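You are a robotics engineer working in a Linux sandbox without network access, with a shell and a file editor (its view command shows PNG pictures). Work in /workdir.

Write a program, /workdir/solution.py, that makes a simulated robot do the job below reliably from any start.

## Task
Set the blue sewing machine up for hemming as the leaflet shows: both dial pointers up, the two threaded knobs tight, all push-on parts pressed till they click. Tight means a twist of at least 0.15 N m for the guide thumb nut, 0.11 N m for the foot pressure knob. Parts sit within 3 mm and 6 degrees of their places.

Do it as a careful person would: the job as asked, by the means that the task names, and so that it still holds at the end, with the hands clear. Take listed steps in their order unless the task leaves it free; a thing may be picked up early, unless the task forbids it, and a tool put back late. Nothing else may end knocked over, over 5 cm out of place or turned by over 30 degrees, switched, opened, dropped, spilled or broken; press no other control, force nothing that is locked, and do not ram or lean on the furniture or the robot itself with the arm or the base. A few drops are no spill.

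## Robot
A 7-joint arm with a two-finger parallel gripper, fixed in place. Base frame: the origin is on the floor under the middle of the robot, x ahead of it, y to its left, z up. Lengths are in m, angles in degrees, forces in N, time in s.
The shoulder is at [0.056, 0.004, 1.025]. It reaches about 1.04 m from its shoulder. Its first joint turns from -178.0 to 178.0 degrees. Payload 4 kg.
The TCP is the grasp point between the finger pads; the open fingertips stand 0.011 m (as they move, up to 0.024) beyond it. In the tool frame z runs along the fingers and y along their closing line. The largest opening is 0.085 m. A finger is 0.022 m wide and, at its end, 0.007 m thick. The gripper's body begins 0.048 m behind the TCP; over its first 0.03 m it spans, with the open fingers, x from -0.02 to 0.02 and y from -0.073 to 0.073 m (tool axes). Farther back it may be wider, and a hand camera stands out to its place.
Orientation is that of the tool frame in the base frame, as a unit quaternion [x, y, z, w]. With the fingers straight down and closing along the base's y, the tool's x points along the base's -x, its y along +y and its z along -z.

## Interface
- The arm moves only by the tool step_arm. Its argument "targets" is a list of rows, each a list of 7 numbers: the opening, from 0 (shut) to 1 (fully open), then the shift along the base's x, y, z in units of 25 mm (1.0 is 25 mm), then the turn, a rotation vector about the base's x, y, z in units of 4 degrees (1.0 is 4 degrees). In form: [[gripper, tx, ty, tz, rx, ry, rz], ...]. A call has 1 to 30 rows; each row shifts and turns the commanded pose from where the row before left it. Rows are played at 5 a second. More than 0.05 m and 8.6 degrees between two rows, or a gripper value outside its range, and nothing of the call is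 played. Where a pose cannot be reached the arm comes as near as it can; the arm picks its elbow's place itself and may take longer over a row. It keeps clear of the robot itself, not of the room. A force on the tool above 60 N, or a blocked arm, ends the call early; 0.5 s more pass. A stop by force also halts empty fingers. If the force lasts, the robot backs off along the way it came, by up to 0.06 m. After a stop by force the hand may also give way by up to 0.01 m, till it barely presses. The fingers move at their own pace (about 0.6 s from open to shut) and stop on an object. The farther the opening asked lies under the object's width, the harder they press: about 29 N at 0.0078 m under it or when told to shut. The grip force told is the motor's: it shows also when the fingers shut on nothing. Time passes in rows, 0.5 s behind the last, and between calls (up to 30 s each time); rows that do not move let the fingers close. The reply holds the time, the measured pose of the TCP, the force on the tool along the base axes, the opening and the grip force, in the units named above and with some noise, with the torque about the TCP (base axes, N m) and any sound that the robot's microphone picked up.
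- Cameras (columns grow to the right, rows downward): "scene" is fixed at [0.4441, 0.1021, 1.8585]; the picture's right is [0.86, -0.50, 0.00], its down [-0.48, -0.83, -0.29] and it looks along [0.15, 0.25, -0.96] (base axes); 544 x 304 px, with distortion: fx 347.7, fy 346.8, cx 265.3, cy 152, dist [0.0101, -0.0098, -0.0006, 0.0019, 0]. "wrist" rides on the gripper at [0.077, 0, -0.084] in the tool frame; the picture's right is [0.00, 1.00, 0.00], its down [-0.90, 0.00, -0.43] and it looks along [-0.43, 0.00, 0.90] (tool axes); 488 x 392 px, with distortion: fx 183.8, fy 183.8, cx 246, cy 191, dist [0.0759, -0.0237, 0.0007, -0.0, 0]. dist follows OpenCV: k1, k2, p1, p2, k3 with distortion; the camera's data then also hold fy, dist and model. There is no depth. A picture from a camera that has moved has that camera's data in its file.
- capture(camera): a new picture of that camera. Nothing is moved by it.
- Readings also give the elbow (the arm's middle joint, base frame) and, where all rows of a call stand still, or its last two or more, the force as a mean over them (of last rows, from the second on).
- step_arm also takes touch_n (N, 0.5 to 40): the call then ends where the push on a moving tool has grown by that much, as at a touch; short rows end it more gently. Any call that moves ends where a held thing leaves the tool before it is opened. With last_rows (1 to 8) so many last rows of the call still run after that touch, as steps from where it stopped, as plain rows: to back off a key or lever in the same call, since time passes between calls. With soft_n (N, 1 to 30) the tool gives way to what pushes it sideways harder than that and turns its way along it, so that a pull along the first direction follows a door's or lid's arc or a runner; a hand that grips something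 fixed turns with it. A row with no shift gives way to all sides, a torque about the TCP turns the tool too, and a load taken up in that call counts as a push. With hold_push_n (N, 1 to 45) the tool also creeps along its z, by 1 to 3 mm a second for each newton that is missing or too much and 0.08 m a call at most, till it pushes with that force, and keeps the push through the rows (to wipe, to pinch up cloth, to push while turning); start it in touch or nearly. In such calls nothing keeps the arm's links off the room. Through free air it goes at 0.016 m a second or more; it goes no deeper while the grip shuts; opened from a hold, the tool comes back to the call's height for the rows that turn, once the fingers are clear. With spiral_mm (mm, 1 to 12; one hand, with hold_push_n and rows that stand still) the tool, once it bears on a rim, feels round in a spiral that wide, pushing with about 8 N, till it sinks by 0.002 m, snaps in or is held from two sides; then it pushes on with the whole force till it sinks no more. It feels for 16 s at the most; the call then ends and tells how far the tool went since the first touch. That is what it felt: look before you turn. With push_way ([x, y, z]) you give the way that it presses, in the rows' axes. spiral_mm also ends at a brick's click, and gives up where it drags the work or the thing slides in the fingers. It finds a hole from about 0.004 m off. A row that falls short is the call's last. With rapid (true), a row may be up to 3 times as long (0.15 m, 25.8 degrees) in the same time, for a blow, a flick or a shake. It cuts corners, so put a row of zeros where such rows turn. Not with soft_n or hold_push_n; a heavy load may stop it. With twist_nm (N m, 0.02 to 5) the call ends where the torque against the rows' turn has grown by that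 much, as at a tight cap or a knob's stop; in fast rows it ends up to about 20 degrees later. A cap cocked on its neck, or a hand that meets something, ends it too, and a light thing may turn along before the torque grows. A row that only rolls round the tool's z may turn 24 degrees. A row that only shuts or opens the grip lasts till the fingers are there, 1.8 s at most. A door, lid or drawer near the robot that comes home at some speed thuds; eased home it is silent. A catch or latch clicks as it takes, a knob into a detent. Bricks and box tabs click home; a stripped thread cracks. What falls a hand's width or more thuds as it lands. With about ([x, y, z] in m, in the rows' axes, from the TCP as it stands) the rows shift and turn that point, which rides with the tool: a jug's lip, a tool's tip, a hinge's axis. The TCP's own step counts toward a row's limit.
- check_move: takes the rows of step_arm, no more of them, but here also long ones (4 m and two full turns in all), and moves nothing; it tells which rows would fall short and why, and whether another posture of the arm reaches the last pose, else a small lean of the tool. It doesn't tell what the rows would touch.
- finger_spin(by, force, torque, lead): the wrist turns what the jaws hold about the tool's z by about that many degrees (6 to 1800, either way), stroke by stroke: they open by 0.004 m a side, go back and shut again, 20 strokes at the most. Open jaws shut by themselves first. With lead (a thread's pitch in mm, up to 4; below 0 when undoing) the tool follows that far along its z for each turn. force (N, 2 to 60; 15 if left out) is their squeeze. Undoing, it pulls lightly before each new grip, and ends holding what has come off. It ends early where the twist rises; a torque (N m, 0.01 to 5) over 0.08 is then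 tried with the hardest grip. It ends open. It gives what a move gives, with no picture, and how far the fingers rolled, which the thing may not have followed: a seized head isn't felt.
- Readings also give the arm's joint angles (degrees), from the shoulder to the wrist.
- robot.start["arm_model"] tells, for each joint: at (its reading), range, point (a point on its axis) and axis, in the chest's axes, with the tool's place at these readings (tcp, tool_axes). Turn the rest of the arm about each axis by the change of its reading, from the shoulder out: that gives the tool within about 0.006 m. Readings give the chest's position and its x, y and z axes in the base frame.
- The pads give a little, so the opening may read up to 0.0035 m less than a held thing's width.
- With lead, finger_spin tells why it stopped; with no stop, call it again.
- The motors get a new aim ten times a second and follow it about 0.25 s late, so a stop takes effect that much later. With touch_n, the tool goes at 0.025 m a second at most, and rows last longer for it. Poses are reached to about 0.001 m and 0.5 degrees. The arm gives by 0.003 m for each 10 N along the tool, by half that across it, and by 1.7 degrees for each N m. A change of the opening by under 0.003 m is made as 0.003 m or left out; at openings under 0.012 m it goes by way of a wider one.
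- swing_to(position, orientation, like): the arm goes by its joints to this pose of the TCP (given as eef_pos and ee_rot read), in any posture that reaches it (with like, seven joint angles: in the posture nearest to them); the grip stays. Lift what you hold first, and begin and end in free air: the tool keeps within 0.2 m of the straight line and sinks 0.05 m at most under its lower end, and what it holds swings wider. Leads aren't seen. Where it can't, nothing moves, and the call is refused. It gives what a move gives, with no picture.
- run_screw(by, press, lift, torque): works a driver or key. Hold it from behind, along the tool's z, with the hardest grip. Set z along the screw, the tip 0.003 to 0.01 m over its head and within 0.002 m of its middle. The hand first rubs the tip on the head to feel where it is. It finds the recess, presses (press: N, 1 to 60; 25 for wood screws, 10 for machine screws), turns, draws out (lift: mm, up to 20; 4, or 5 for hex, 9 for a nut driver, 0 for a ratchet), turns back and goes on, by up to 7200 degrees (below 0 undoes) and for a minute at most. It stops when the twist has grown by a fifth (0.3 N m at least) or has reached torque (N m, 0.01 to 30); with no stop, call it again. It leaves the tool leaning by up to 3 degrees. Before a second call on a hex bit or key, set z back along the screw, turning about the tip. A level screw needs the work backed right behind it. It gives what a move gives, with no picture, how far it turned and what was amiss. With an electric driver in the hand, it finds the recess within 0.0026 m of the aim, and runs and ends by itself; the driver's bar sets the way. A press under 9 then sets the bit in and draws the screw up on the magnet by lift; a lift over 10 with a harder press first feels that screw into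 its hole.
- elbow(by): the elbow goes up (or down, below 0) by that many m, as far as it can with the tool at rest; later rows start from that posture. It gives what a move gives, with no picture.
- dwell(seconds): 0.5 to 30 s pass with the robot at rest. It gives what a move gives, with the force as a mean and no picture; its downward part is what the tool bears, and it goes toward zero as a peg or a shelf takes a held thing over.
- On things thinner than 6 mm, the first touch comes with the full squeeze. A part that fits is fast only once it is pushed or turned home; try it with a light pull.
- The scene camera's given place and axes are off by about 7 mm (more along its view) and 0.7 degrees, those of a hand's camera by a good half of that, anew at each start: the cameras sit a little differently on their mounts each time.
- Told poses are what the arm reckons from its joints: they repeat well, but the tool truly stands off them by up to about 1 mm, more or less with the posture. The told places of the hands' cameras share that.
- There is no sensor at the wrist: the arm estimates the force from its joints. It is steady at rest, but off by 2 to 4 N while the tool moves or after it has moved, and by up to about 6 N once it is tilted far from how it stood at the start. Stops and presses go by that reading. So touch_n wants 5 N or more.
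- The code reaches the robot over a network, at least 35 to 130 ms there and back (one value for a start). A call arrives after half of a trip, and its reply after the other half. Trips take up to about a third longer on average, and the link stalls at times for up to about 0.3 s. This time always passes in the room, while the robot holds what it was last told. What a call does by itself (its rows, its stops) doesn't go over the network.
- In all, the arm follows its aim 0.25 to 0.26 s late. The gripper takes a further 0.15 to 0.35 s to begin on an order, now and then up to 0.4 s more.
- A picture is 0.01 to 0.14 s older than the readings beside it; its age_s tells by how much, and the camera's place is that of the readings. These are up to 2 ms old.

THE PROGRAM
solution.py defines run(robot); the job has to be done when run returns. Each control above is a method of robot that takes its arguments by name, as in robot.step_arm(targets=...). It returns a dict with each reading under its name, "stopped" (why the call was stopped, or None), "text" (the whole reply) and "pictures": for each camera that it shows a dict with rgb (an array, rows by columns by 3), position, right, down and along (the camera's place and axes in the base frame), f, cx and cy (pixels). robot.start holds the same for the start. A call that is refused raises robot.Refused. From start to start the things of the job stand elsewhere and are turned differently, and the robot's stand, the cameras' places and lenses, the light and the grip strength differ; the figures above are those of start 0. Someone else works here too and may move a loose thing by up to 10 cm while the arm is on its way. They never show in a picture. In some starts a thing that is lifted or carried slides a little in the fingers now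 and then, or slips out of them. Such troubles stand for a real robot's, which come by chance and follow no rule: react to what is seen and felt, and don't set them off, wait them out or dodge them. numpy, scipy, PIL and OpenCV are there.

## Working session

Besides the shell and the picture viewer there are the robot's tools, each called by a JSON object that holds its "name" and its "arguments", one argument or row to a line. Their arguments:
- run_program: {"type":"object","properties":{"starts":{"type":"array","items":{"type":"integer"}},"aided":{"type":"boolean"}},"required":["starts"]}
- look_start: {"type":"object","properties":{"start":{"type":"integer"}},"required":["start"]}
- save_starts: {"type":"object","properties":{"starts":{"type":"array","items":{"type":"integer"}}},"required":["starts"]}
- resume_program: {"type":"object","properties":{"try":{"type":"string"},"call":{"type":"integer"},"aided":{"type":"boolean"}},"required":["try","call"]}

Start 0 reads:
time_s: 0.0
eef_pos: [0.4577, -0.0423, 1.0887]
ee_rot: [-0.001, 1.0, 0.0, 0.0]
wrist_force: [0.0, 0.0, 0.0]
torque: [0.0, 0.0, 0.0]
finger_gap: 0.0851
finger_force: 0.1
joint angles: [-137.3, -34.5, -88.7, 83.4, -34.8, 96.1, -135.3]
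elbow: [0.231, 0.1738, 1.368]
chest position: [0.0002, -0.0, 1.0247]
chest axes: [[1.0, 0.0, 0.0], [0.0, 1.0, 0.0], [0.0, 0.0, 1.0]]
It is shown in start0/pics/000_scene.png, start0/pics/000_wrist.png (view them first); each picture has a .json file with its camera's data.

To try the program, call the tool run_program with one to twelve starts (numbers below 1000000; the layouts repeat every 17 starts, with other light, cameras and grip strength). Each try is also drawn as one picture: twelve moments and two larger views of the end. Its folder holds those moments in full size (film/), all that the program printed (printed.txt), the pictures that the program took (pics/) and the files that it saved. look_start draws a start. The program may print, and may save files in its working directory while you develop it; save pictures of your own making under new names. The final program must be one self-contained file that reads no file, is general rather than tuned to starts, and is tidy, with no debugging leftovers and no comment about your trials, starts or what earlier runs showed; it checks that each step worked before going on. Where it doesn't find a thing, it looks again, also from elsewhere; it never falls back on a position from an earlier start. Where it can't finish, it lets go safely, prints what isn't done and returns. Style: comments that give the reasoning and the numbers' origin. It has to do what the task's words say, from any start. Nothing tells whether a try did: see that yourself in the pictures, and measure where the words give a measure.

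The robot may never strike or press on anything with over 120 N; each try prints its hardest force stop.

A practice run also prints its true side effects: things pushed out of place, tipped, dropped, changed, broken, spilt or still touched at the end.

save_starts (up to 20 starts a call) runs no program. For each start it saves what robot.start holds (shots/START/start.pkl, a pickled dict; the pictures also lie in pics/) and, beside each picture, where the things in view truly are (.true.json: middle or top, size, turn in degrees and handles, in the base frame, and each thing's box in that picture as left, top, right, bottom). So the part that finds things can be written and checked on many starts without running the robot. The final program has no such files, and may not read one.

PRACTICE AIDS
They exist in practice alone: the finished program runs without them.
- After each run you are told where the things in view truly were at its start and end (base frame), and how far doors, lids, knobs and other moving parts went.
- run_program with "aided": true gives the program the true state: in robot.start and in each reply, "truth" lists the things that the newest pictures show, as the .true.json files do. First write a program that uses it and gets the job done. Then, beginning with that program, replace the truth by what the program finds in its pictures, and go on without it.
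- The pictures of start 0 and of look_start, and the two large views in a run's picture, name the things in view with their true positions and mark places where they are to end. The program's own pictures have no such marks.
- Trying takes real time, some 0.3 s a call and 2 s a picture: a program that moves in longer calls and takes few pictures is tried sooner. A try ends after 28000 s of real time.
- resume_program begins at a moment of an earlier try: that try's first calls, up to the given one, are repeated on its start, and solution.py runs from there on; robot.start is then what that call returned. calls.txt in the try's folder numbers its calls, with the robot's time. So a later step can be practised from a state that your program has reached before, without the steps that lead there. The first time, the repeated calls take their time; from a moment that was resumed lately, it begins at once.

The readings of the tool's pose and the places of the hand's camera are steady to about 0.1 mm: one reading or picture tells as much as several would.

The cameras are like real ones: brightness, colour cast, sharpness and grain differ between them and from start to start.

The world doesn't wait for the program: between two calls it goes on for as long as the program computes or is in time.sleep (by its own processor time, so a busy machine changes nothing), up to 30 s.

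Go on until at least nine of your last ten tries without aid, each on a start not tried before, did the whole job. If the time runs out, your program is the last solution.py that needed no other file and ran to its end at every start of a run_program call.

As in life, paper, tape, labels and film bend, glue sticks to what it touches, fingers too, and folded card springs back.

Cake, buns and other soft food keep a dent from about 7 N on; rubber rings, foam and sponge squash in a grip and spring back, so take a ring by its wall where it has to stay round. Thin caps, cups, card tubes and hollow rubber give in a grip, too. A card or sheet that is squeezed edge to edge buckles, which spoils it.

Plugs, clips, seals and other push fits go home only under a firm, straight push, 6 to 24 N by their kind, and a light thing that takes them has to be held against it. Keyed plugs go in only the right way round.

```bash
cd /workdir; ls -laR . | head -50; cat start0/pics/*.json; nproc; free -g; python3 -V
```

```text
.:
total 16
drwxr-xr-x  4 agent agent 4096 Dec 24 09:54 .
drwxr-xr-x 22 root  root  4096 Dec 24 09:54 ..
drwxr-xr-x  2 agent agent 4096 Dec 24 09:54 pics
drwxr-xr-x  3 agent agent 4096 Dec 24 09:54 start0

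./pics:
total 8
drwxr-xr-x 2 agent agent 4096 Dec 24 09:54 .
drwxr-xr-x 4 agent agent 4096 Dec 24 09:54 ..

./start0:
total 12
drwxr-xr-x 3 agent agent 4096 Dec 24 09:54 .
drwxr-xr-x 4 agent agent 4096 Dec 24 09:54 ..
drwxr-xr-x 2 agent agent 4096 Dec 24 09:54 pics

./start0/pics:
total 588
drwxr-xr-x 2 agent agent   4096 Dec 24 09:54 .
drwxr-xr-x 3 agent agent   4096 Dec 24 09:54 ..
-rw-r--r-- 1 agent agent    277 Jan  1  1970 000_scene.json
-rw-r--r-- 1 agent agent 286955 Jan  1  1970 000_scene.png
-rw-r--r-- 1 agent agent    274 Jan  1  1970 000_wrist.json
-rw-r--r-- 1 agent agent 292719 Jan  1  1970 000_wrist.png
{"position": [0.4441, 0.1021, 1.8585], "right": [0.8635, -0.5044, 0.0], "down": [-0.4825, -0.8259, -0.2915], "along": [0.1471, 0.2517, -0.9566], "f": 347.7, "cx": 265.3, "cy": 152.0, "fy": 346.8, "dist": [0.0101, -0.0098, -0.0006, 0.0019, 0], "model": "radial", "age_s": 0.113}{"position": [0.3796, -0.0419, 1.1717], "right": [-0.0009, 1.0, -0.0009], "down": [0.9023, 0.0012, 0.4311], "along": [0.4311, -0.0005, -0.9023], "f": 183.8, "cx": 246.0, "cy": 191.0, "fy": 183.8, "dist": [0.0759, -0.0237, 0.0007, -0.0, 0], "model": "radial", "age_s": 0.037}2
               total        used        free      shared  buff/cache   available
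Mem:               3           0           3           0           0           3
Swap:              0           0           0
Python 3.13.15
```

View /workdir/start0/pics/000_scene.png

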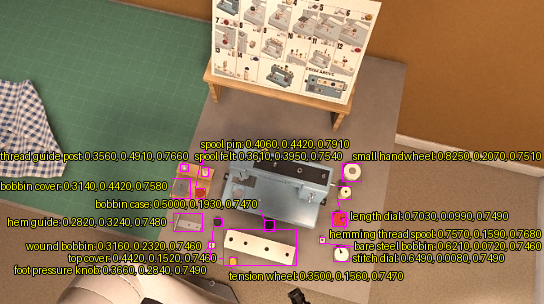

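View /workdir/start0/pics/000_wrist.png

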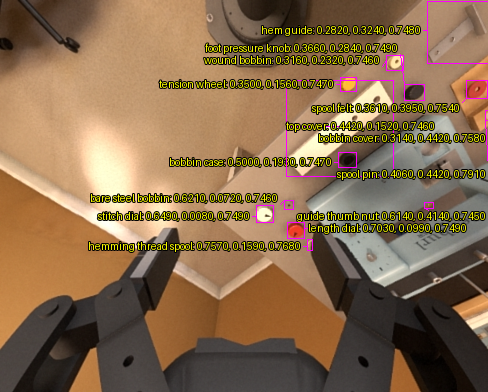

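{"name": "save_starts", "arguments": {
  "starts": [0,1,2,3,4,5,6,7,8,9,10,11,12,13,14,15,16]
}}

```text
shots/0: start.pkl, pics/000_scene.true.json, pics/000_wrist.true.json
shots/1: start.pkl, pics/000_scene.true.json, pics/000_wrist.true.json
shots/2: start.pkl, pics/000_scene.true.json, pics/000_wrist.true.json
shots/3: start.pkl, pics/000_scene.true.json, pics/000_wrist.true.json
shots/4: start.pkl, pics/000_scene.true.json, pics/000_wrist.true.json
shots/5: start.pkl, pics/000_scene.true.json, pics/000_wrist.true.json
shots/6: start.pkl, pics/000_scene.true.json, pics/000_wrist.true.json
shots/7: start.pkl, pics/000_scene.true.json, pics/000_wrist.true.json
shots/8: start.pkl, pics/000_scene.true.json, pics/000_wrist.true.json
shots/9: start.pkl, pics/000_scene.true.json, pics/000_wrist.true.json
shots/10: start.pkl, pics/000_scene.true.json, pics/000_wrist.true.json
shots/11: start.pkl, pics/000_scene.true.json, pics/000_wrist.true.json
shots/12: start.pkl, pics/000_scene.true.json, pics/000_wrist.true.json
shots/13: start.pkl, pics/000_scene.true.json, pics/000_wrist.true.json
shots/14: start.pkl, pics/000_scene.true.json, pics/000_wrist.true.json
shots/15: start.pkl, pics/000_scene.true.json, pics/000_wrist.true.json
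shots/16: start.pkl, pics/000_scene.true.json, pics/000_wrist.true.json
```

{"name": "look_start", "arguments": {
  "start": 1
}}

```text
time_s: 0.0
eef_pos: [0.152, 0.4109, 1.0884]
ee_rot: [0.0, 1.0, 0.0, 0.0]
wrist_force: [0.0, 0.0, 0.0]
torque: [0.0, 0.0, 0.0]
finger_gap: 0.0852
finger_force: 0.0
joint angles: [77.4, 15.0, 0.2, 81.2, 0.0, 83.9, 102.8]
elbow: [0.089, 0.105, 1.431]
chest position: [0.0001, -0.0, 1.0247]
chest axes: [[1.0, -0.0004, 0.0], [0.0004, 1.0, 0.0], [0.0, 0.0, 1.0]]
pictures: runs/002_start1/pics/000_scene.png, runs/002_start1/pics/000_wrist.png
```

```bash
cd /workdir; ls -R shots/0 runs; cat shots/0/pics/000_scene.true.json; echo; python3 -c "
import pickle
d=pickle.load(open('shots/0/start.pkl','rb'))
for k,v in d.items():
    if k!='pictures': print(k,v)
print({k:(v if k!='rgb' else v.shape) for k,v in d['pictures']['scene'].items()})
"; pip list 2>/dev/null
```

```text
runs:
002_start1

runs/002_start1:
pics

runs/002_start1/pics:
000_scene.json
000_scene.png
000_wrist.json
000_wrist.png

shots/0:
pics
start.pkl

shots/0/pics:
000_scene.json
000_scene.png
000_scene.true.json
000_wrist.json
000_wrist.png
000_wrist.true.json
{"time_s": 0.0, "things": [{"name": "bobbin case", "centre": [0.5, 0.193, 0.747], "size": [0.032, 0.032, 0.014], "yaw": -52.0, "tilt": 0, "foot_top_z": [0.74, 0.755], "box": [264, 220, 274, 231]}, {"name": "wound bobbin", "centre": [0.316, 0.232, 0.746], "size": [0.02, 0.02, 0.012], "yaw": -114.0, "tilt": 0, "foot_top_z": [0.74, 0.752], "box": [208, 242, 215, 248]}, {"name": "hem guide", "centre": [0.282, 0.324, 0.748], "size": [0.078, 0.056, 0.016], "yaw": -43.0, "tilt": 0, "foot_top_z": [0.74, 0.756], "box": [173, 213, 202, 231]}, {"name": "top cover", "centre": [0.442, 0.152, 0.746], "size": [0.218, 0.056, 0.012],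 "yaw": -45.0, "tilt": 0, "foot_top_z": [0.74, 0.752], "box": [223, 229, 296, 265]}, {"name": "spool felt", "centre": [0.361, 0.395, 0.754], "size": [0.032, 0.032, 0.005], "yaw": -45.0, "tilt": 0, "foot_top_z": [0.752, 0.757], "box": [195, 188, 205, 198]}, {"name": "hemming thread spool", "centre": [0.757, 0.159, 0.768], "size": [0.032, 0.032, 0.056], "yaw": -158.0, "tilt": 0, "foot_top_z": [0.74, 0.796], "box": [337, 186, 351, 199]}, {"name": "bare steel bobbin", "centre": [0.621, 0.072, 0.746], "size": [0.02, 0.02, 0.012], "yaw": 153.0, "tilt": 0, "foot_top_z": [0.74, 0.752], "box": [319, 237, 325, 243]}, {"name": "bobbin cover", "centre": [0.314, 0.442, 0.758], "size": [0.046, 0.054, 0.012], "yaw": -45.0, "tilt": 0, "foot_top_z": [0.752, 0.764], "box": [171, 178, 190, 198]}, {"name": "guide thumb nut", "centre": [0.614, 0.414, 0.745], "size": [0.023, 0.023, 0.011], "yaw": -27.0, "tilt": 0, "foot_top_z": [0.74, 0.751]}, {"name": "stitch dial", "centre": [0.649, 0.008, 0.749], "size": [0.043, 0.043, 0.018], "yaw": -11.0, "tilt": 0, "foot_top_z": [0.74, 0.758], "box": [333, 247, 349, 261]}, {"name": "length dial", "centre": [0.703, 0.099, 0.749], "size": [0.043, 0.043, 0.018], "yaw": -109.0, "tilt": 0, "foot_top_z": [0.74, 0.758], "box": [332, 212, 346, 226]}, {"name": "small handwheel", "centre": [0.825, 0.207, 0.751], "size": [0.055, 0.055, 0.022], "yaw": 77.0, "tilt": 0, "foot_top_z": [0.74, 0.762], "box": [342, 163, 361, 181]}, {"name": "foot pressure knob", "centre": [0.366, 0.284, 0.749], "size": [0.025, 0.025, 0.018], "yaw": -101.0, "tilt": 0, "foot_top_z": [0.74, 0.758], "box": [213, 218, 222, 226]}, {"name": "thread guide post", "centre": [0.356, 0.491, 0.766], "size": [0.016, 0.016, 0.037], "yaw": -45.0, "tilt": 0, "foot_top_z": [0.748, 0.785], "box": [180, 164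, 188, 171]}, {"name": "tension wheel", "centre": [0.35, 0.156, 0.747], "size": [0.023, 0.023, 0.014], "yaw": 55.0, "tilt": 0, "foot_top_z": [0.74, 0.754], "box": [229, 257, 237, 265]}, {"name": "spool pin", "centre": [0.406, 0.442, 0.791], "size": [0.018, 0.018, 0.087], "yaw": -45.0, "tilt": 0, "foot_top_z": [0.748, 0.835], "box": [201, 167, 208, 176]}]}
stopped None
text time_s: 0.0
eef_pos: [0.4577, -0.0423, 1.0887]
ee_rot: [-0.001, 1.0, 0.0, 0.0]
wrist_force: [0.0, 0.0, 0.0]
torque: [0.0, 0.0, 0.0]
finger_gap: 0.0851
finger_force: 0.1
joint angles: [-137.3, -34.5, -88.7, 83.4, -34.8, 96.1, -135.3]
elbow: [0.231, 0.1738, 1.368]
chest position: [0.0002, -0.0, 1.0247]
chest axes: [[1.0, 0.0, 0.0], [0.0, 1.0, 0.0], [0.0, 0.0, 1.0]]
time_s 0.0
eef_pos [0.4577, -0.0423, 1.0887]
ee_rot [-0.001, 1.0, 0.0, 0.0]
wrist_force [0.0, 0.0, 0.0]
torque [0.0, 0.0, 0.0]
finger_gap 0.0851
finger_force 0.1
joint angles [-137.3, -34.5, -88.7, 83.4, -34.8, 96.1, -135.3]
elbow [0.231, 0.1738, 1.368]
chest position [0.0002, -0.0, 1.0247]
chest axes [[1.0, 0.0, 0.0], [0.0, 1.0, 0.0], [0.0, 0.0, 1.0]]
arm_model {'at': [-137.28, -34.51, -88.65, 83.42, -34.75, 96.14, -135.27], 'range': [[-175.0, 175.0], [-126.0, 126.0], [-175.0, 175.0], [2.0, 145.0], [-175.0, 175.0], [-117.0, 117.0], [-175.0, 175.0]], 'point': [[0.06, 0.0, -0.1284], [0.0564, 0.004, 0.0], [0.1396, 0.0895, 0.1734], [0.2311, 0.1738, 0.3431], [0.3825, 0.0316, 0.362], [0.4575, -0.0422, 0.3734], [0.4578, -0.0421, 0.2059]], 'axis': [[0.0, 0.0, 1.0], [0.6784, -0.7347, 0.0], [-0.4162, -0.3843, -0.8241], [0.6212, 0.5416, -0.5663], [-0.7073, 0.6986, -0.1077], [0.7027, 0.7115, 0.0005], [-0.0008, 0.0002, 1.0]], 'slides': [False, False, False, False, False, False, False], 'tcp': [0.4579, -0.0422, 0.0639], 'tool_axes': [[-1.0, -0.0015, -0.0008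], [-0.0015, 1.0, -0.0002], [0.0008, -0.0002, -1.0]]}
{'position': array([0.4441, 0.1021, 1.8585]), 'right': array([ 0.8635, -0.5044,  0.    ]), 'down': array([-0.4825, -0.8259, -0.2915]), 'along': array([ 0.1471,  0.2517, -0.9566]), 'f': 347.7, 'cx': 265.3, 'cy': 152.0, 'fy': 346.8, 'dist': array([ 0.0101, -0.0098, -0.0006,  0.0019,  0.    ]), 'model': 'radial', 'age_s': 0.113, 'rgb': (304, 544, 3)}
```

View /workdir/runs/002_start1/pics/000_scene.png

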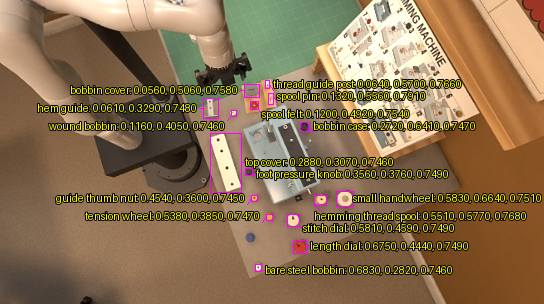

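```bash
cd /workdir; mkdir -p v; python3 -c "
import cv2, numpy as np
ims=[cv2.imread(f'shots/{i}/pics/000_scene.png') for i in range(17)]
print([i.shape for i in ims])
ims=[cv2.putText(cv2.resize(im,(544,304)),str(i),(5,20),0,0.7,(0,0,255),2) for i,im in enumerate(ims)]+[np.zeros((304,544,3),np.uint8)]
cv2.imwrite('v/a.png',np.vstack([np.hstack(ims[r*3:r*3+3]) for r in range(3)]))
cv2.imwrite('v/b.png',np.vstack([np.hstack(ims[r*3:r*3+3]) for r in range(3,6)]))
cv2.imwrite('v/c.png',cv2.resize(cv2.imread('shots/0/pics/000_scene.png')[:,150:420],None,fx=4,fy=4,interpolation=cv2.INTER_CUBIC))
"
```

```text
[(304, 544, 3), (304, 544, 3), (304, 544, 3), (304, 544, 3), (304, 544, 3), (304, 544, 3), (304, 544, 3), (304, 544, 3), (304, 544, 3), (304, 544, 3), (304, 544, 3), (304, 544, 3), (304, 544, 3), (304, 544, 3), (304, 544, 3), (304, 544, 3), (304, 544, 3)]
```

View /workdir/v/a.png

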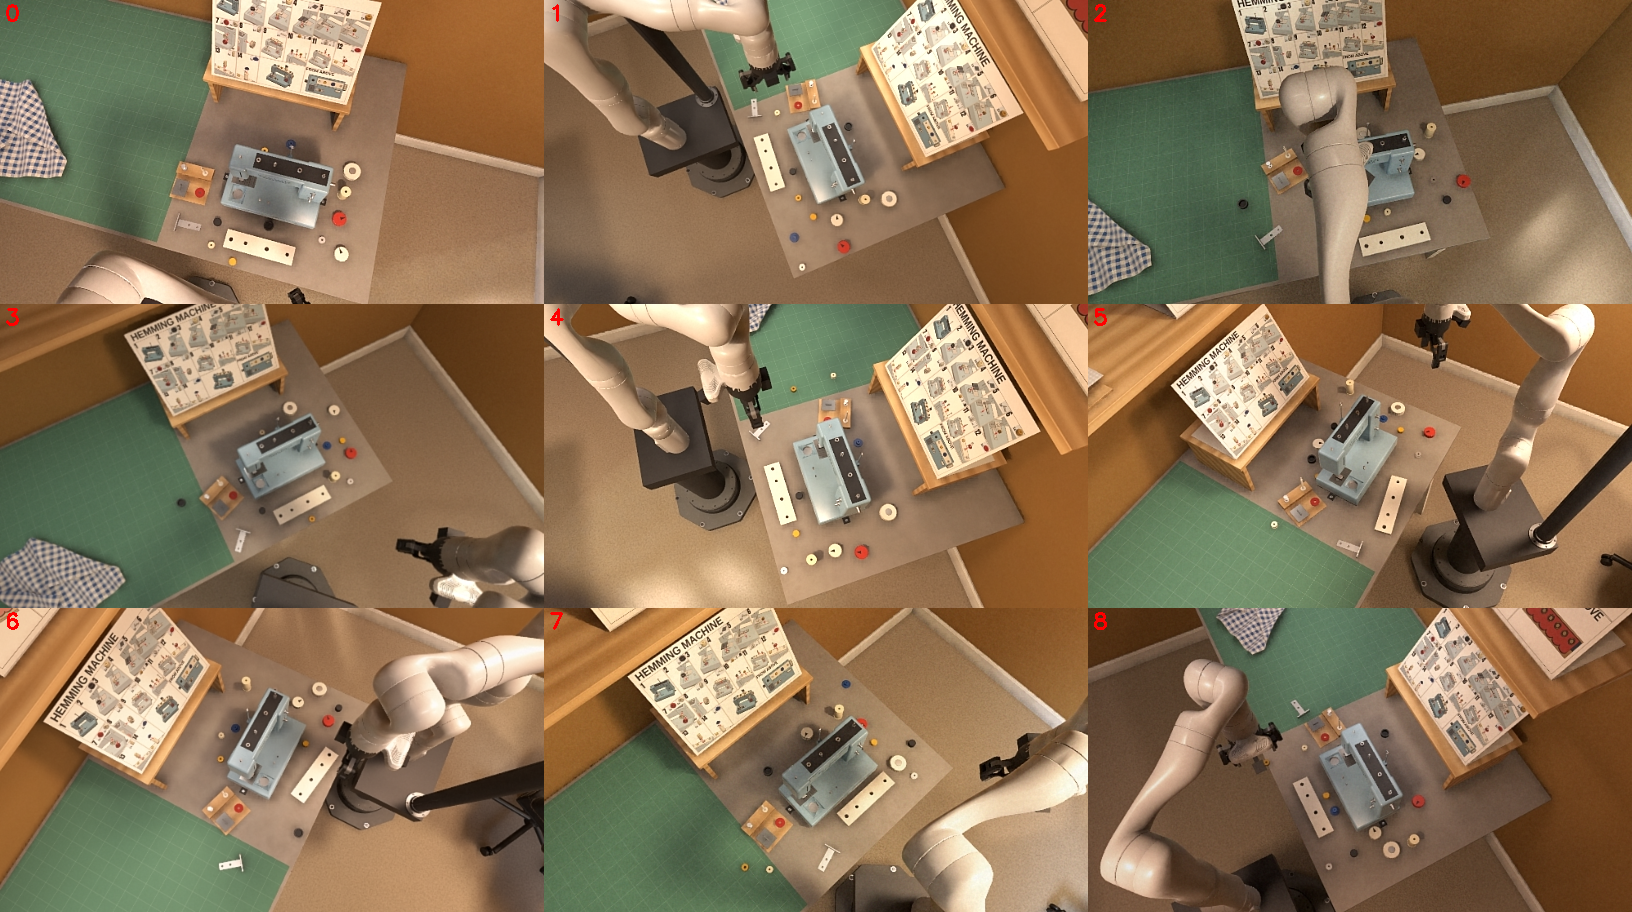

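View /workdir/v/b.png

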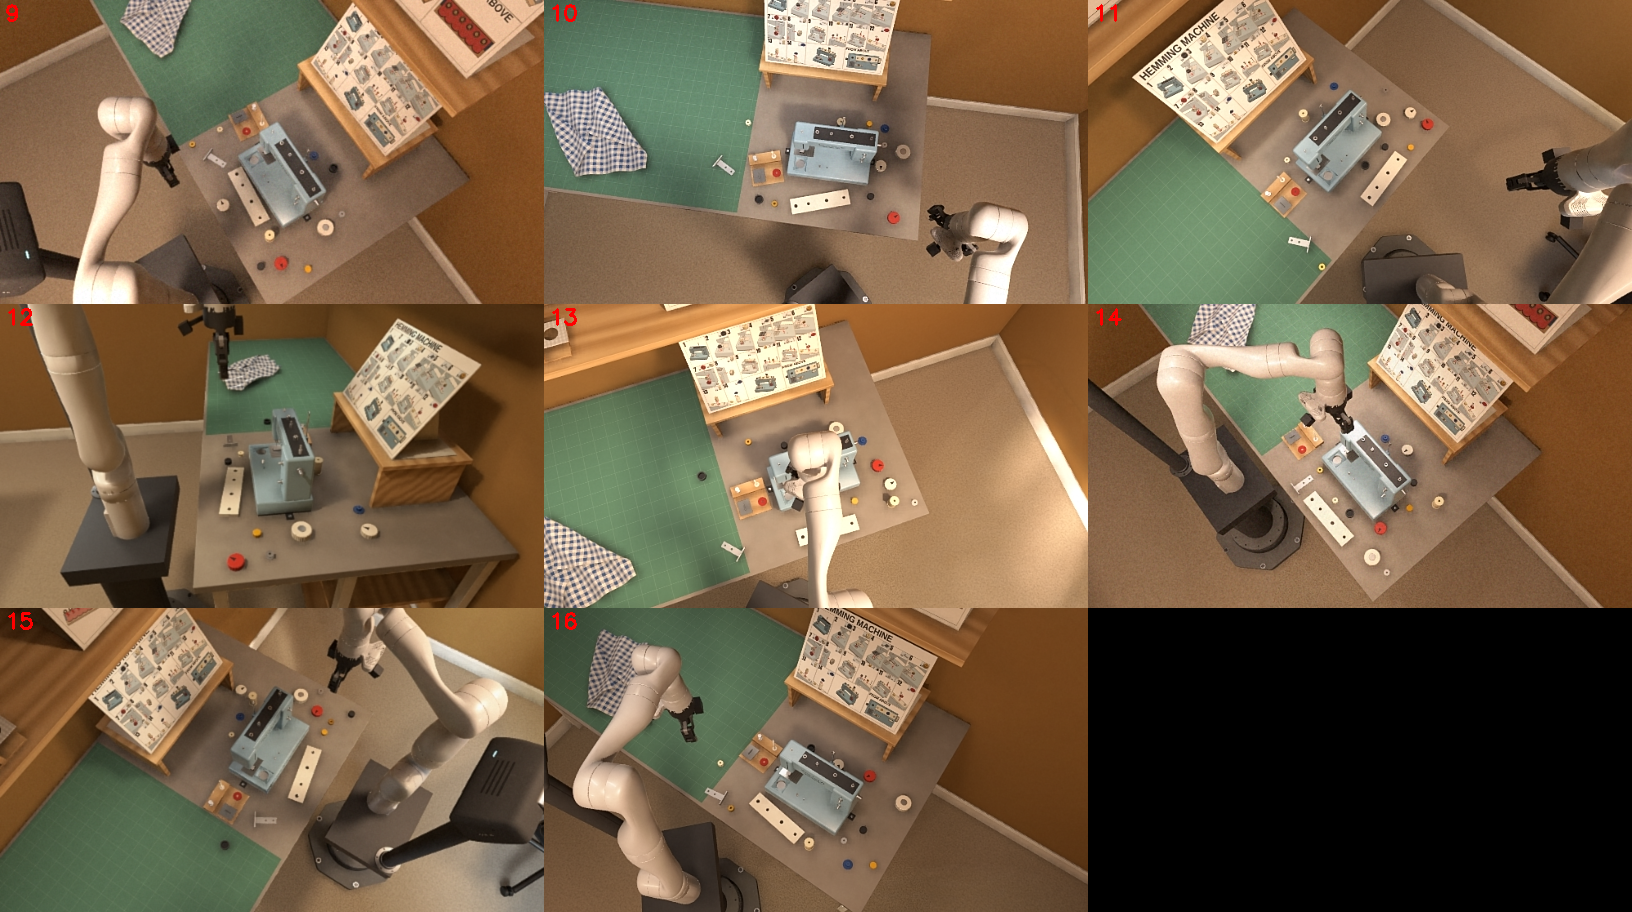

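View /workdir/v/c.png

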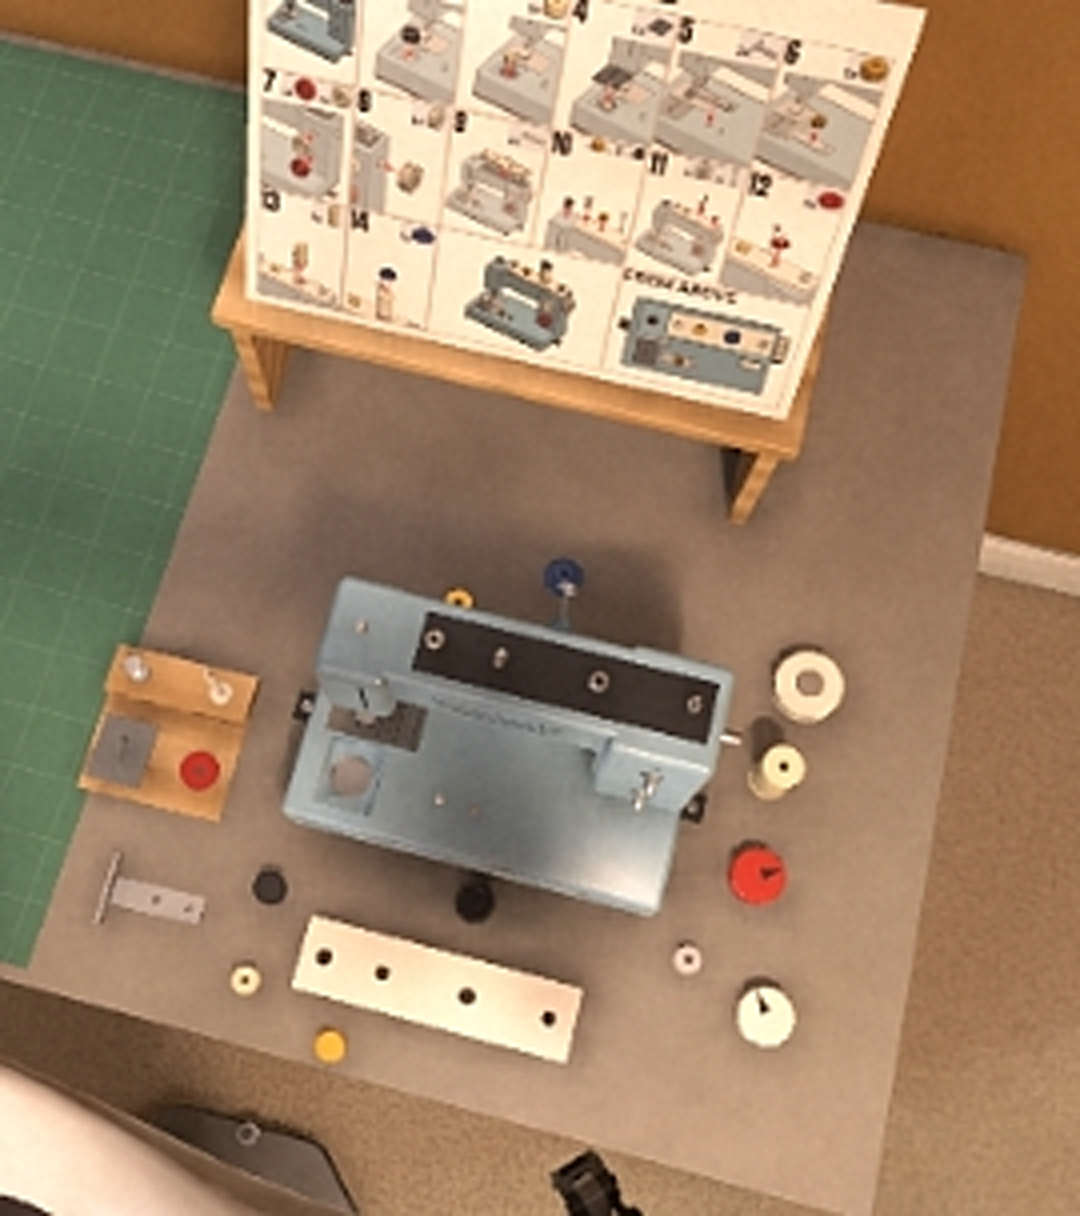

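```bash
cd /workdir; python3 -c "
import json,pickle,numpy as np
for i in range(17):
    t={}
    for c in ('scene','wrist'):
        j=json.load(open(f'shots/{i}/pics/000_{c}.true.json'))
        for x in j['things']: t[x['name']]=x
        ks=[k for k in j if k not in('things','time_s')]
        if ks: print(ks)
    d=pickle.load(open(f'shots/{i}/start.pkl','rb'))
    print(i,d['eef_pos'],d['ee_rot'],d['arm_model']['at'],d['chest position'] if 'chest position' in d else [k for k in d], len(t))
    print('   ',{n:(x['centre'],x['yaw']) for n,x in t.items() if n in('spool pin','top cover')}, d['pictures']['scene']['position'],d['pictures']['scene']['f'],d['pictures']['wrist']['f'])
    if i==0: names=set(t)
    print('    extra',[t[n] for n in set(t)-names], 'miss',names-set(t))
"
```

```text
0 [0.4577, -0.0423, 1.0887] [-0.001, 1.0, 0.0, 0.0] [-137.28, -34.51, -88.65, 83.42, -34.75, 96.14, -135.27] [0.0002, -0.0, 1.0247] 16
    {'top cover': ([0.442, 0.152, 0.746], -45.0), 'spool pin': ([0.406, 0.442, 0.791], -45.0)} [0.4441 0.1021 1.8585] 347.7 183.8
    extra [] miss set()
1 [0.152, 0.4109, 1.0884] [0.0, 1.0, 0.0, 0.0] [77.35, 14.95, 0.16, 81.15, -0.04, 83.87, 102.79] [0.0001, -0.0, 1.0247] 16
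    {'top cover': ([0.288, 0.307, 0.746], -3.0), 'spool pin': ([0.132, 0.556, 0.791], -12.0)} [0.5292 0.3786 1.86  ] 297.6 183.8
    extra [] miss set()
2 [0.3853, -0.2508, 1.1313] [0.0, 1.0, 0.0, 0.0] [-18.63, 13.53, 25.96, 76.29, -5.89, 91.5, -136.21] [0.0, -0.0002, 1.0249] 16
    {'top cover': ([0.202, -0.288, 0.746], -133.0), 'spool pin': ([0.653, -0.331, 0.791], -113.0)} [ 0.1958 -0.0523  1.8387] 340.2 183.8
    extra [] miss set()
3 [0.3594, -0.1099, 1.1575] [0.0, 1.0, 0.0, -0.001] [-14.15, 0.59, 6.31, 85.49, -0.03, 93.98, -159.52] [-0.0, 0.0, 1.0248] 16
    {'top cover': ([0.442, 0.152, 0.746], -45.0), 'spool pin': ([0.423, 0.469, 0.791], -25.0)} [0.2775 0.2277 1.8894] 299.0 183.8
    extra [] miss set()
4 [0.3795, -0.1836, 1.1726] [0.0, 1.0, 0.001, 0.0] [-9.83, 7.67, 24.65, 75.49, -3.28, 97.55, -146.16] [-0.0, -0.0, 1.0247] 16
    {'top cover': ([0.37, -0.305, 0.746], -90.0), 'spool pin': ([0.679, -0.12, 0.791], -111.0)} [ 0.4006 -0.5615  1.8522] 321.6 183.8
    extra [] miss set()
5 [0.2256, -0.3011, 1.1756] [0.0, 1.0, 0.0, 0.0] [-37.94, 4.01, 26.04, 78.87, -1.77, 97.54, -116.32] [0.0, 0.0, 1.0248] 16
    {'top cover': ([0.386, -0.063, 0.746], -122.0), 'spool pin': ([0.666, -0.192, 0.791], -154.0)} [0.6611 0.5247 2.0187] 414.6 183.8
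    extra [{'name': 'spool cap', 'centre': [0.303, -0.43, 0.747], 'size': [0.034, 0.034, 0.014], 'yaw': 39.0, 'tilt': 0, 'foot_top_z': [0.74, 0.754], 'box': [196, 155, 208, 167]}] miss {'guide thumb nut'}
6 [0.2745, 0.2572, 1.1364] [-0.001, 1.0, 0.0, 0.0] [49.45, 2.81, -0.48, 87.03, 0.01, 90.19, 130.12] [-0.0001, -0.0, 1.0248] 16
    {'top cover': ([0.31, 0.237, 0.746], 80.0), 'spool pin': ([0.557, 0.449, 0.791], -108.0)} [0.3578 0.5229 1.8628] 313.2 183.8
    extra [{'name': 'spool cap', 'centre': [0.649, 0.211, 0.747], 'size': [0.034, 0.034, 0.014], 'yaw': -101.0, 'tilt': 0, 'foot_top_z': [0.74, 0.754]}] miss {'bare steel bobbin'}
7 [0.3725, -0.054, 1.176] [0.0, 1.0, -0.001, 0.0] [-125.74, -27.76, -70.4, 80.57, -27.36, 107.31, -131.13] [-0.0, 0.0002, 1.0247] 16
    {'top cover': ([0.406, 0.183, 0.746], -45.0), 'spool pin': ([0.348, 0.516, 0.791], -38.0)} [0.1432 0.3635 1.9163] 357.7 183.8
    extra [] miss set()
8 [0.2962, -0.2315, 1.201] [-0.001, 1.0, -0.001, 0.001] [-20.29, 2.63, 26.33, 75.6, -1.2, 101.93, -133.61] [0.0001, 0.0, 1.0249] 16
    {'top cover': ([0.245, -0.32, 0.746], -180.0), 'spool pin': ([0.473, -0.537, 0.791], -174.0)} [-0.1445 -0.2605  2.1083] 401.1 183.8
    extra [] miss set()
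9 [0.2437, 0.2872, 1.1612] [0.0, 1.0, 0.0, 0.001] [57.05, 3.7, -0.15, 81.54, 0.08, 94.69, 122.83] [-0.0, 0.0, 1.0249] 16
    {'top cover': ([0.426, 0.208, 0.746], -94.0), 'spool pin': ([0.611, 0.418, 0.791], -96.0)} [ 0.2794 -0.1483  2.1735] 414.6 183.8
    extra [] miss set()
10 [0.4486, 0.1197, 1.1112] [0.0, 1.0, 0.0, 0.001] [-25.42, 23.69, -65.67, 78.58, 21.48, 91.0, 142.12] [-0.0, 0.0, 1.0249] 16
    {'top cover': ([0.264, 0.419, 0.746], -27.0), 'spool pin': ([0.229, 0.661, 0.791], -28.0)} [0.1219 0.2946 2.2087] 392.4 183.8
    extra [] miss set()
11 [0.3392, -0.163, 1.1885] [0.0, 1.0, 0.0, 0.0] [-4.82, 1.2, 26.72, 79.27, -0.56, 99.62, -148.57] [0.0, 0.0001, 1.0249] 16
    {'top cover': ([0.448, 0.119, 0.746], -41.0), 'spool pin': ([0.465, 0.494, 0.791], -46.0)} [0.2663 0.219  1.8661] 303.8 183.8
    extra [] miss set()
12 [0.349, 0.1406, 1.1418] [0.0, 1.0, 0.0, -0.001] [14.83, 1.37, -11.22, 87.6, 0.26, 91.16, 153.98] [-0.0001, -0.0001, 1.0247] 15
    {'top cover': ([0.348, 0.114, 0.746], -99.0)} [ 0.3627 -0.6345  1.4468] 320.4 183.8
    extra [{'name': 'spool cap', 'centre': [0.721, -0.013, 0.747], 'size': [0.034, 0.034, 0.014], 'yaw': 168.0, 'tilt': 0, 'foot_top_z': [0.74, 0.754]}] miss {'thread guide post', 'spool pin'}
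13 [0.47, 0.1676, 1.1406] [0.0, 1.0, -0.001, -0.001] [-1.29, 21.94, -38.29, 66.44, 13.48, 95.96, 146.46] [0.0001, 0.0001, 1.0249] 16
    {'top cover': ([0.42, 0.078, 0.746], -48.0), 'spool pin': ([0.454, 0.378, 0.791], -45.0)} [0.2564 0.0797 2.2316] 414.6 183.8
    extra [] miss set()
14 [0.4084, -0.2111, 1.1536] [0.0, 1.0, 0.0, 0.0] [-18.68, 12.89, 17.39, 72.36, -3.86, 95.32, -144.67] [0.0001, -0.0002, 1.0248] 16
    {'top cover': ([0.249, -0.342, 0.746], -88.0), 'spool pin': ([0.401, -0.073, 0.791], -92.0)} [ 0.1469 -0.6273  2.1606] 400.8 183.8
    extra [] miss set()
15 [0.3583, -0.1147, 1.1588] [-0.001, 1.0, 0.0, 0.0] [-13.7, 0.6, 7.77, 85.24, -0.1, 94.14, -158.49] [0.0, 0.0, 1.0248] 16
    {'top cover': ([0.339, 0.054, 0.746], -79.0), 'spool pin': ([0.565, 0.261, 0.791], -87.0)} [0.2124 0.5338 2.1658] 406.2 183.8
    extra [] miss set()
16 [0.1997, 0.4141, 1.0878] [0.0, 1.0, 0.0, -0.001] [71.17, 17.22, 0.08, 78.17, -0.1, 84.67, 108.88] [-0.0001, 0.0001, 1.0249] 16
    {'top cover': ([0.392, 0.183, 0.746], -53.0), 'spool pin': ([0.429, 0.445, 0.791], -48.0)} [ 0.4288 -0.2152  2.1714] 414.6 183.8
    extra [] miss set()
```

```bash
cd /workdir; mkdir -p dev; cat > dev/base.py <<'EOF'
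import numpy as np, cv2, pickle
from scipy.spatial.transform import Rotation as Rot
def unit(v):
    v=np.asarray(v,float); return v/np.linalg.norm(v)
CAMP=np.array([0.077,0,-0.084]); CAMR=np.array([[0,1,0],[-0.902,0,-0.431],[-0.431,0,0.902]]).T
class Arm:
    def __init__(s,robot):
        s.r=robot; s.last=robot.start; s.p,s.R=s.meas(); s.g=1.0
    def meas(s):
        return np.array(s.last['eef_pos']),Rot.from_quat(s.last['ee_rot']).as_matrix()
    def rows(s,p,R,v=0.04,w=8.0,g=None):
        d=np.asarray(p)-s.p; rv=Rot.from_matrix(R@s.R.T).as_rotvec(degrees=True)
        n=int(max(1,np.ceil(np.linalg.norm(d)/v),np.ceil(np.linalg.norm(rv)/w)))
        return [[s.g if g is None else g,*(d/n/0.025),*(rv/n/4)] for _ in range(n)]
    def go(s,p,R=None,v=0.04,w=8.0,g=None,**kw):
        if R is None: R=s.R
        if g is not None: s.g=g
        rows=s.rows(p,R,v,w)
        for i in range(0,len(rows),30):
            s.last=s.r.step_arm(targets=[[float(x) for x in r] for r in rows[i:i+30]],**kw)
            if s.last['stopped']:
                print('STOP',s.last['stopped']); s.p,s.R=s.meas(); return s.last
        s.p=np.array(p,float); s.R=R
        e=np.linalg.norm(s.meas()[0]-s.p)
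        if e>0.003: print('off',e,s.last['text'])
        return s.last
    def swing(s,p,R,like=None):
        kw={} if like is None else {'like':like}
        s.last=s.r.swing_to(position=[float(x) for x in p],orientation=[float(x) for x in Rot.from_matrix(R).as_quat()],**kw)
        s.p=np.array(p,float); s.R=R
        return s.last
def cam_pose(eye,target,up=(0,0,1)):
    z=unit(np.array(target)-eye); x=unit(np.cross(z,up)); y=np.cross(z,x)
    R=np.array([x,y,z]).T@CAMR.T
    return np.array(eye)-R@CAMP,R
EOF
cat > dev/e1.py <<'EOF'
def run(robot):
    a=Arm(robot)
    c=np.array([0.53,0.30,0.0]); ux=unit([1,-1,0]); uy=unit([1,1,0]); uz=np.array([0,0,1.])
    M=lambda x,y,z: c+x*ux+y*uy+z*uz
    r=robot.step_arm(targets=[[1,0,0,2,0,0,0]]*2); a.last=r; a.p,a.R=a.meas()
    print(r['text'], r['pictures'].keys())
    for eye,t in [(M(0,-0.05,1.3),M(0,0.35,1.0)),(M(0,0.03,1.25),M(0,0.35,1.0))]:
        p,R=cam_pose(eye,t)
        a.go(p,R)
        r=robot.capture(camera='wrist'); print(r['text'])
    robot.capture(camera='scene')
EOF
cat dev/base.py dev/e1.py > solution.py
```

```text
(no output)
```

{"name": "run_program", "arguments": {
  "starts": [0]
}}

```text
start 0: the program ran to its end; ended at 4 s after 6 calls; force stops 0; side effects: none; picture: runs/003_start0/film.png
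truly, at the start (base frame, m): bobbin case middle [0.5, 0.193, 0.747], turned -52.0 degrees; wound bobbin middle [0.316, 0.232, 0.746], turned -114.0 degrees; hem guide middle [0.282, 0.324, 0.748], turned -43.0 degrees; top cover middle [0.442, 0.152, 0.746], turned -45.0 degrees; spool felt middle [0.361, 0.395, 0.754], turned -45.0 degrees; hemming thread spool middle [0.757, 0.159, 0.768], turned -158.0 degrees; bare steel bobbin middle [0.621, 0.072, 0.746], turned 153.0 degrees; bobbin cover middle [0.314, 0.442, 0.758], turned -45.0 degrees; guide thumb nut middle [0.614, 0.414, 0.745], turned -27.0 degrees; stitch dial middle [0.649, 0.008, 0.749], turned -11.0 degrees; length dial middle [0.703, 0.099, 0.749], turned -109.0 degrees; small handwheel middle [0.825, 0.207, 0.751], turned 77.0 degrees; foot pressure knob middle [0.366, 0.284, 0.749], turned -101.0 degrees; thread guide post middle [0.356, 0.491, 0.766], turned -45.0 degrees; tension wheel middle [0.35, 0.156, 0.747], turned 55.0 degrees; spool pin middle [0.406, 0.442, 0.791], turned -45.0 degrees
truly, at the end (base frame, m): bobbin case middle [0.5, 0.193, 0.747], turned -52.0 degrees; wound bobbin middle [0.316, 0.232, 0.746], turned -114.0 degrees; hem guide middle [0.282, 0.324, 0.748], turned -43.0 degrees; top cover middle [0.442, 0.152, 0.746], turned -45.0 degrees; spool felt middle [0.361, 0.395, 0.754], turned -45.0 degrees; hemming thread spool middle [0.757, 0.159, 0.768], turned -158.0 degrees; bare steel bobbin middle [0.621, 0.072, 0.746], turned 153.0 degrees; bobbin cover middle [0.314, 0.442, 0.758], turned -45.0 degrees; stitch dial middle [0.649, 0.008, 0.749], turned -11.0 degrees; length dial middle [0.703, 0.099, 0.749], turned -109.0 degrees; small handwheel middle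 [0.825, 0.207, 0.751], turned 77.0 degrees; foot pressure knob middle [0.366, 0.284, 0.749], turned -101.0 degrees; thread guide post middle [0.356, 0.491, 0.766], turned -45.0 degrees; tension wheel middle [0.35, 0.156, 0.747], turned 55.0 degrees; spool pin middle [0.406, 0.442, 0.791], turned -45.0 degrees; spool cap middle [0.704, 0.391, 0.747], turned 150.0 degrees
time_s: 0.9
eef_pos: [0.4577, -0.042, 1.189]
ee_rot: [-0.001, 1.0, -0.002, 0.001]
wrist_force: [1.0, 0.9, 0.1]
torque: [-0.03, 0.09, 0.06]
finger_gap: 0.0851
finger_force: 0.0
joint angles: [-143.1, -30.7, -89.3, 64.4, -33.4, 112.0, -140.0]
elbow: [0.229, 0.142, 1.3829]
joints allow a turn about the tool's z of: [40.0, -340.0]
chest position: [0.0002, -0.0, 1.0247]
chest axes: [[1.0, 0.0, 0.0], [0.0, 1.0, 0.0], [0.0, 0.0, 1.0]] dict_keys([])
off 0.29562930471674853 time_s: 2.3
eef_pos: [0.4732, 0.0252, 1.1911]
ee_rot: [0.18, 0.971, 0.147, -0.057]
wrist_force: [0.4, 0.3, 0.3]
torque: [0.01, 0.01, -0.09]
finger_gap: 0.0851
finger_force: 0.0
joint angles: [-158.6, -25.6, -118.2, 60.1, -38.5, 117.3, -175.4]
elbow: [0.229, 0.0821, 1.4021]
out of reach, approached as far as the arm can: row 4 (row 4: joint 6, 7 at its end (1 is at the shoulder); short by 0.008 m and 3.0 degrees)
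joints allow a turn about the tool's z of: [0.0, -360.0]
chest position: [0.0002, -0.0, 1.0247]
chest axes: [[1.0, 0.0, 0.0], [0.0, 1.0, 0.0], [0.0, 0.0, 1.0]]
taken
off 0.29647594088049894 time_s: 3.7
eef_pos: [0.528, 0.0798, 1.1385]
ee_rot: [0.18, 0.972, 0.139, -0.061]
wrist_force: [-1.2, 0.6, 1.2]
torque: [-0.14, -0.16, 0.04]
finger_gap: 0.0851
finger_force: 0.1
joint angles: [-151.1, -38.1, -104.6, 59.0, -52.5, 117.3, -175.5]
elbow: [0.2851, 0.1401, 1.3519]
joints allow a turn about the tool's z of: [0.0, -360.0]
chest position: [0.0002, -0.0, 1.0247]
chest axes: [[1.0, 0.0, 0.0], [0.0, 1.0, 0.0], [0.0, 0.0, 1.0]]
taken
```

```bash
cd /workdir; ls -R runs/003_start0; cat runs/003_start0/calls.txt
```

```text
runs/003_start0:
calls.txt
film
film.png
pics
printed.txt
solution.py

runs/003_start0/film:
00_0s.png
01_0s.png
02_0s.png
03_4s.png
04_4s.png
05_4s.png
06_4s.png
07_4s.png
08_4s.png
09_4s.png
10_4s.png
11_4s.png

runs/003_start0/pics:
000_scene.json
000_scene.png
000_wrist.json
000_wrist.png
003_wrist.json
003_wrist.png
005_wrist.json
005_wrist.png
006_scene.json
006_scene.png
1 0.9 s step_arm
2 2.3 s step_arm
3 2.4 s capture
4 3.7 s step_arm
5 3.7 s capture
6 3.8 s capture
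```

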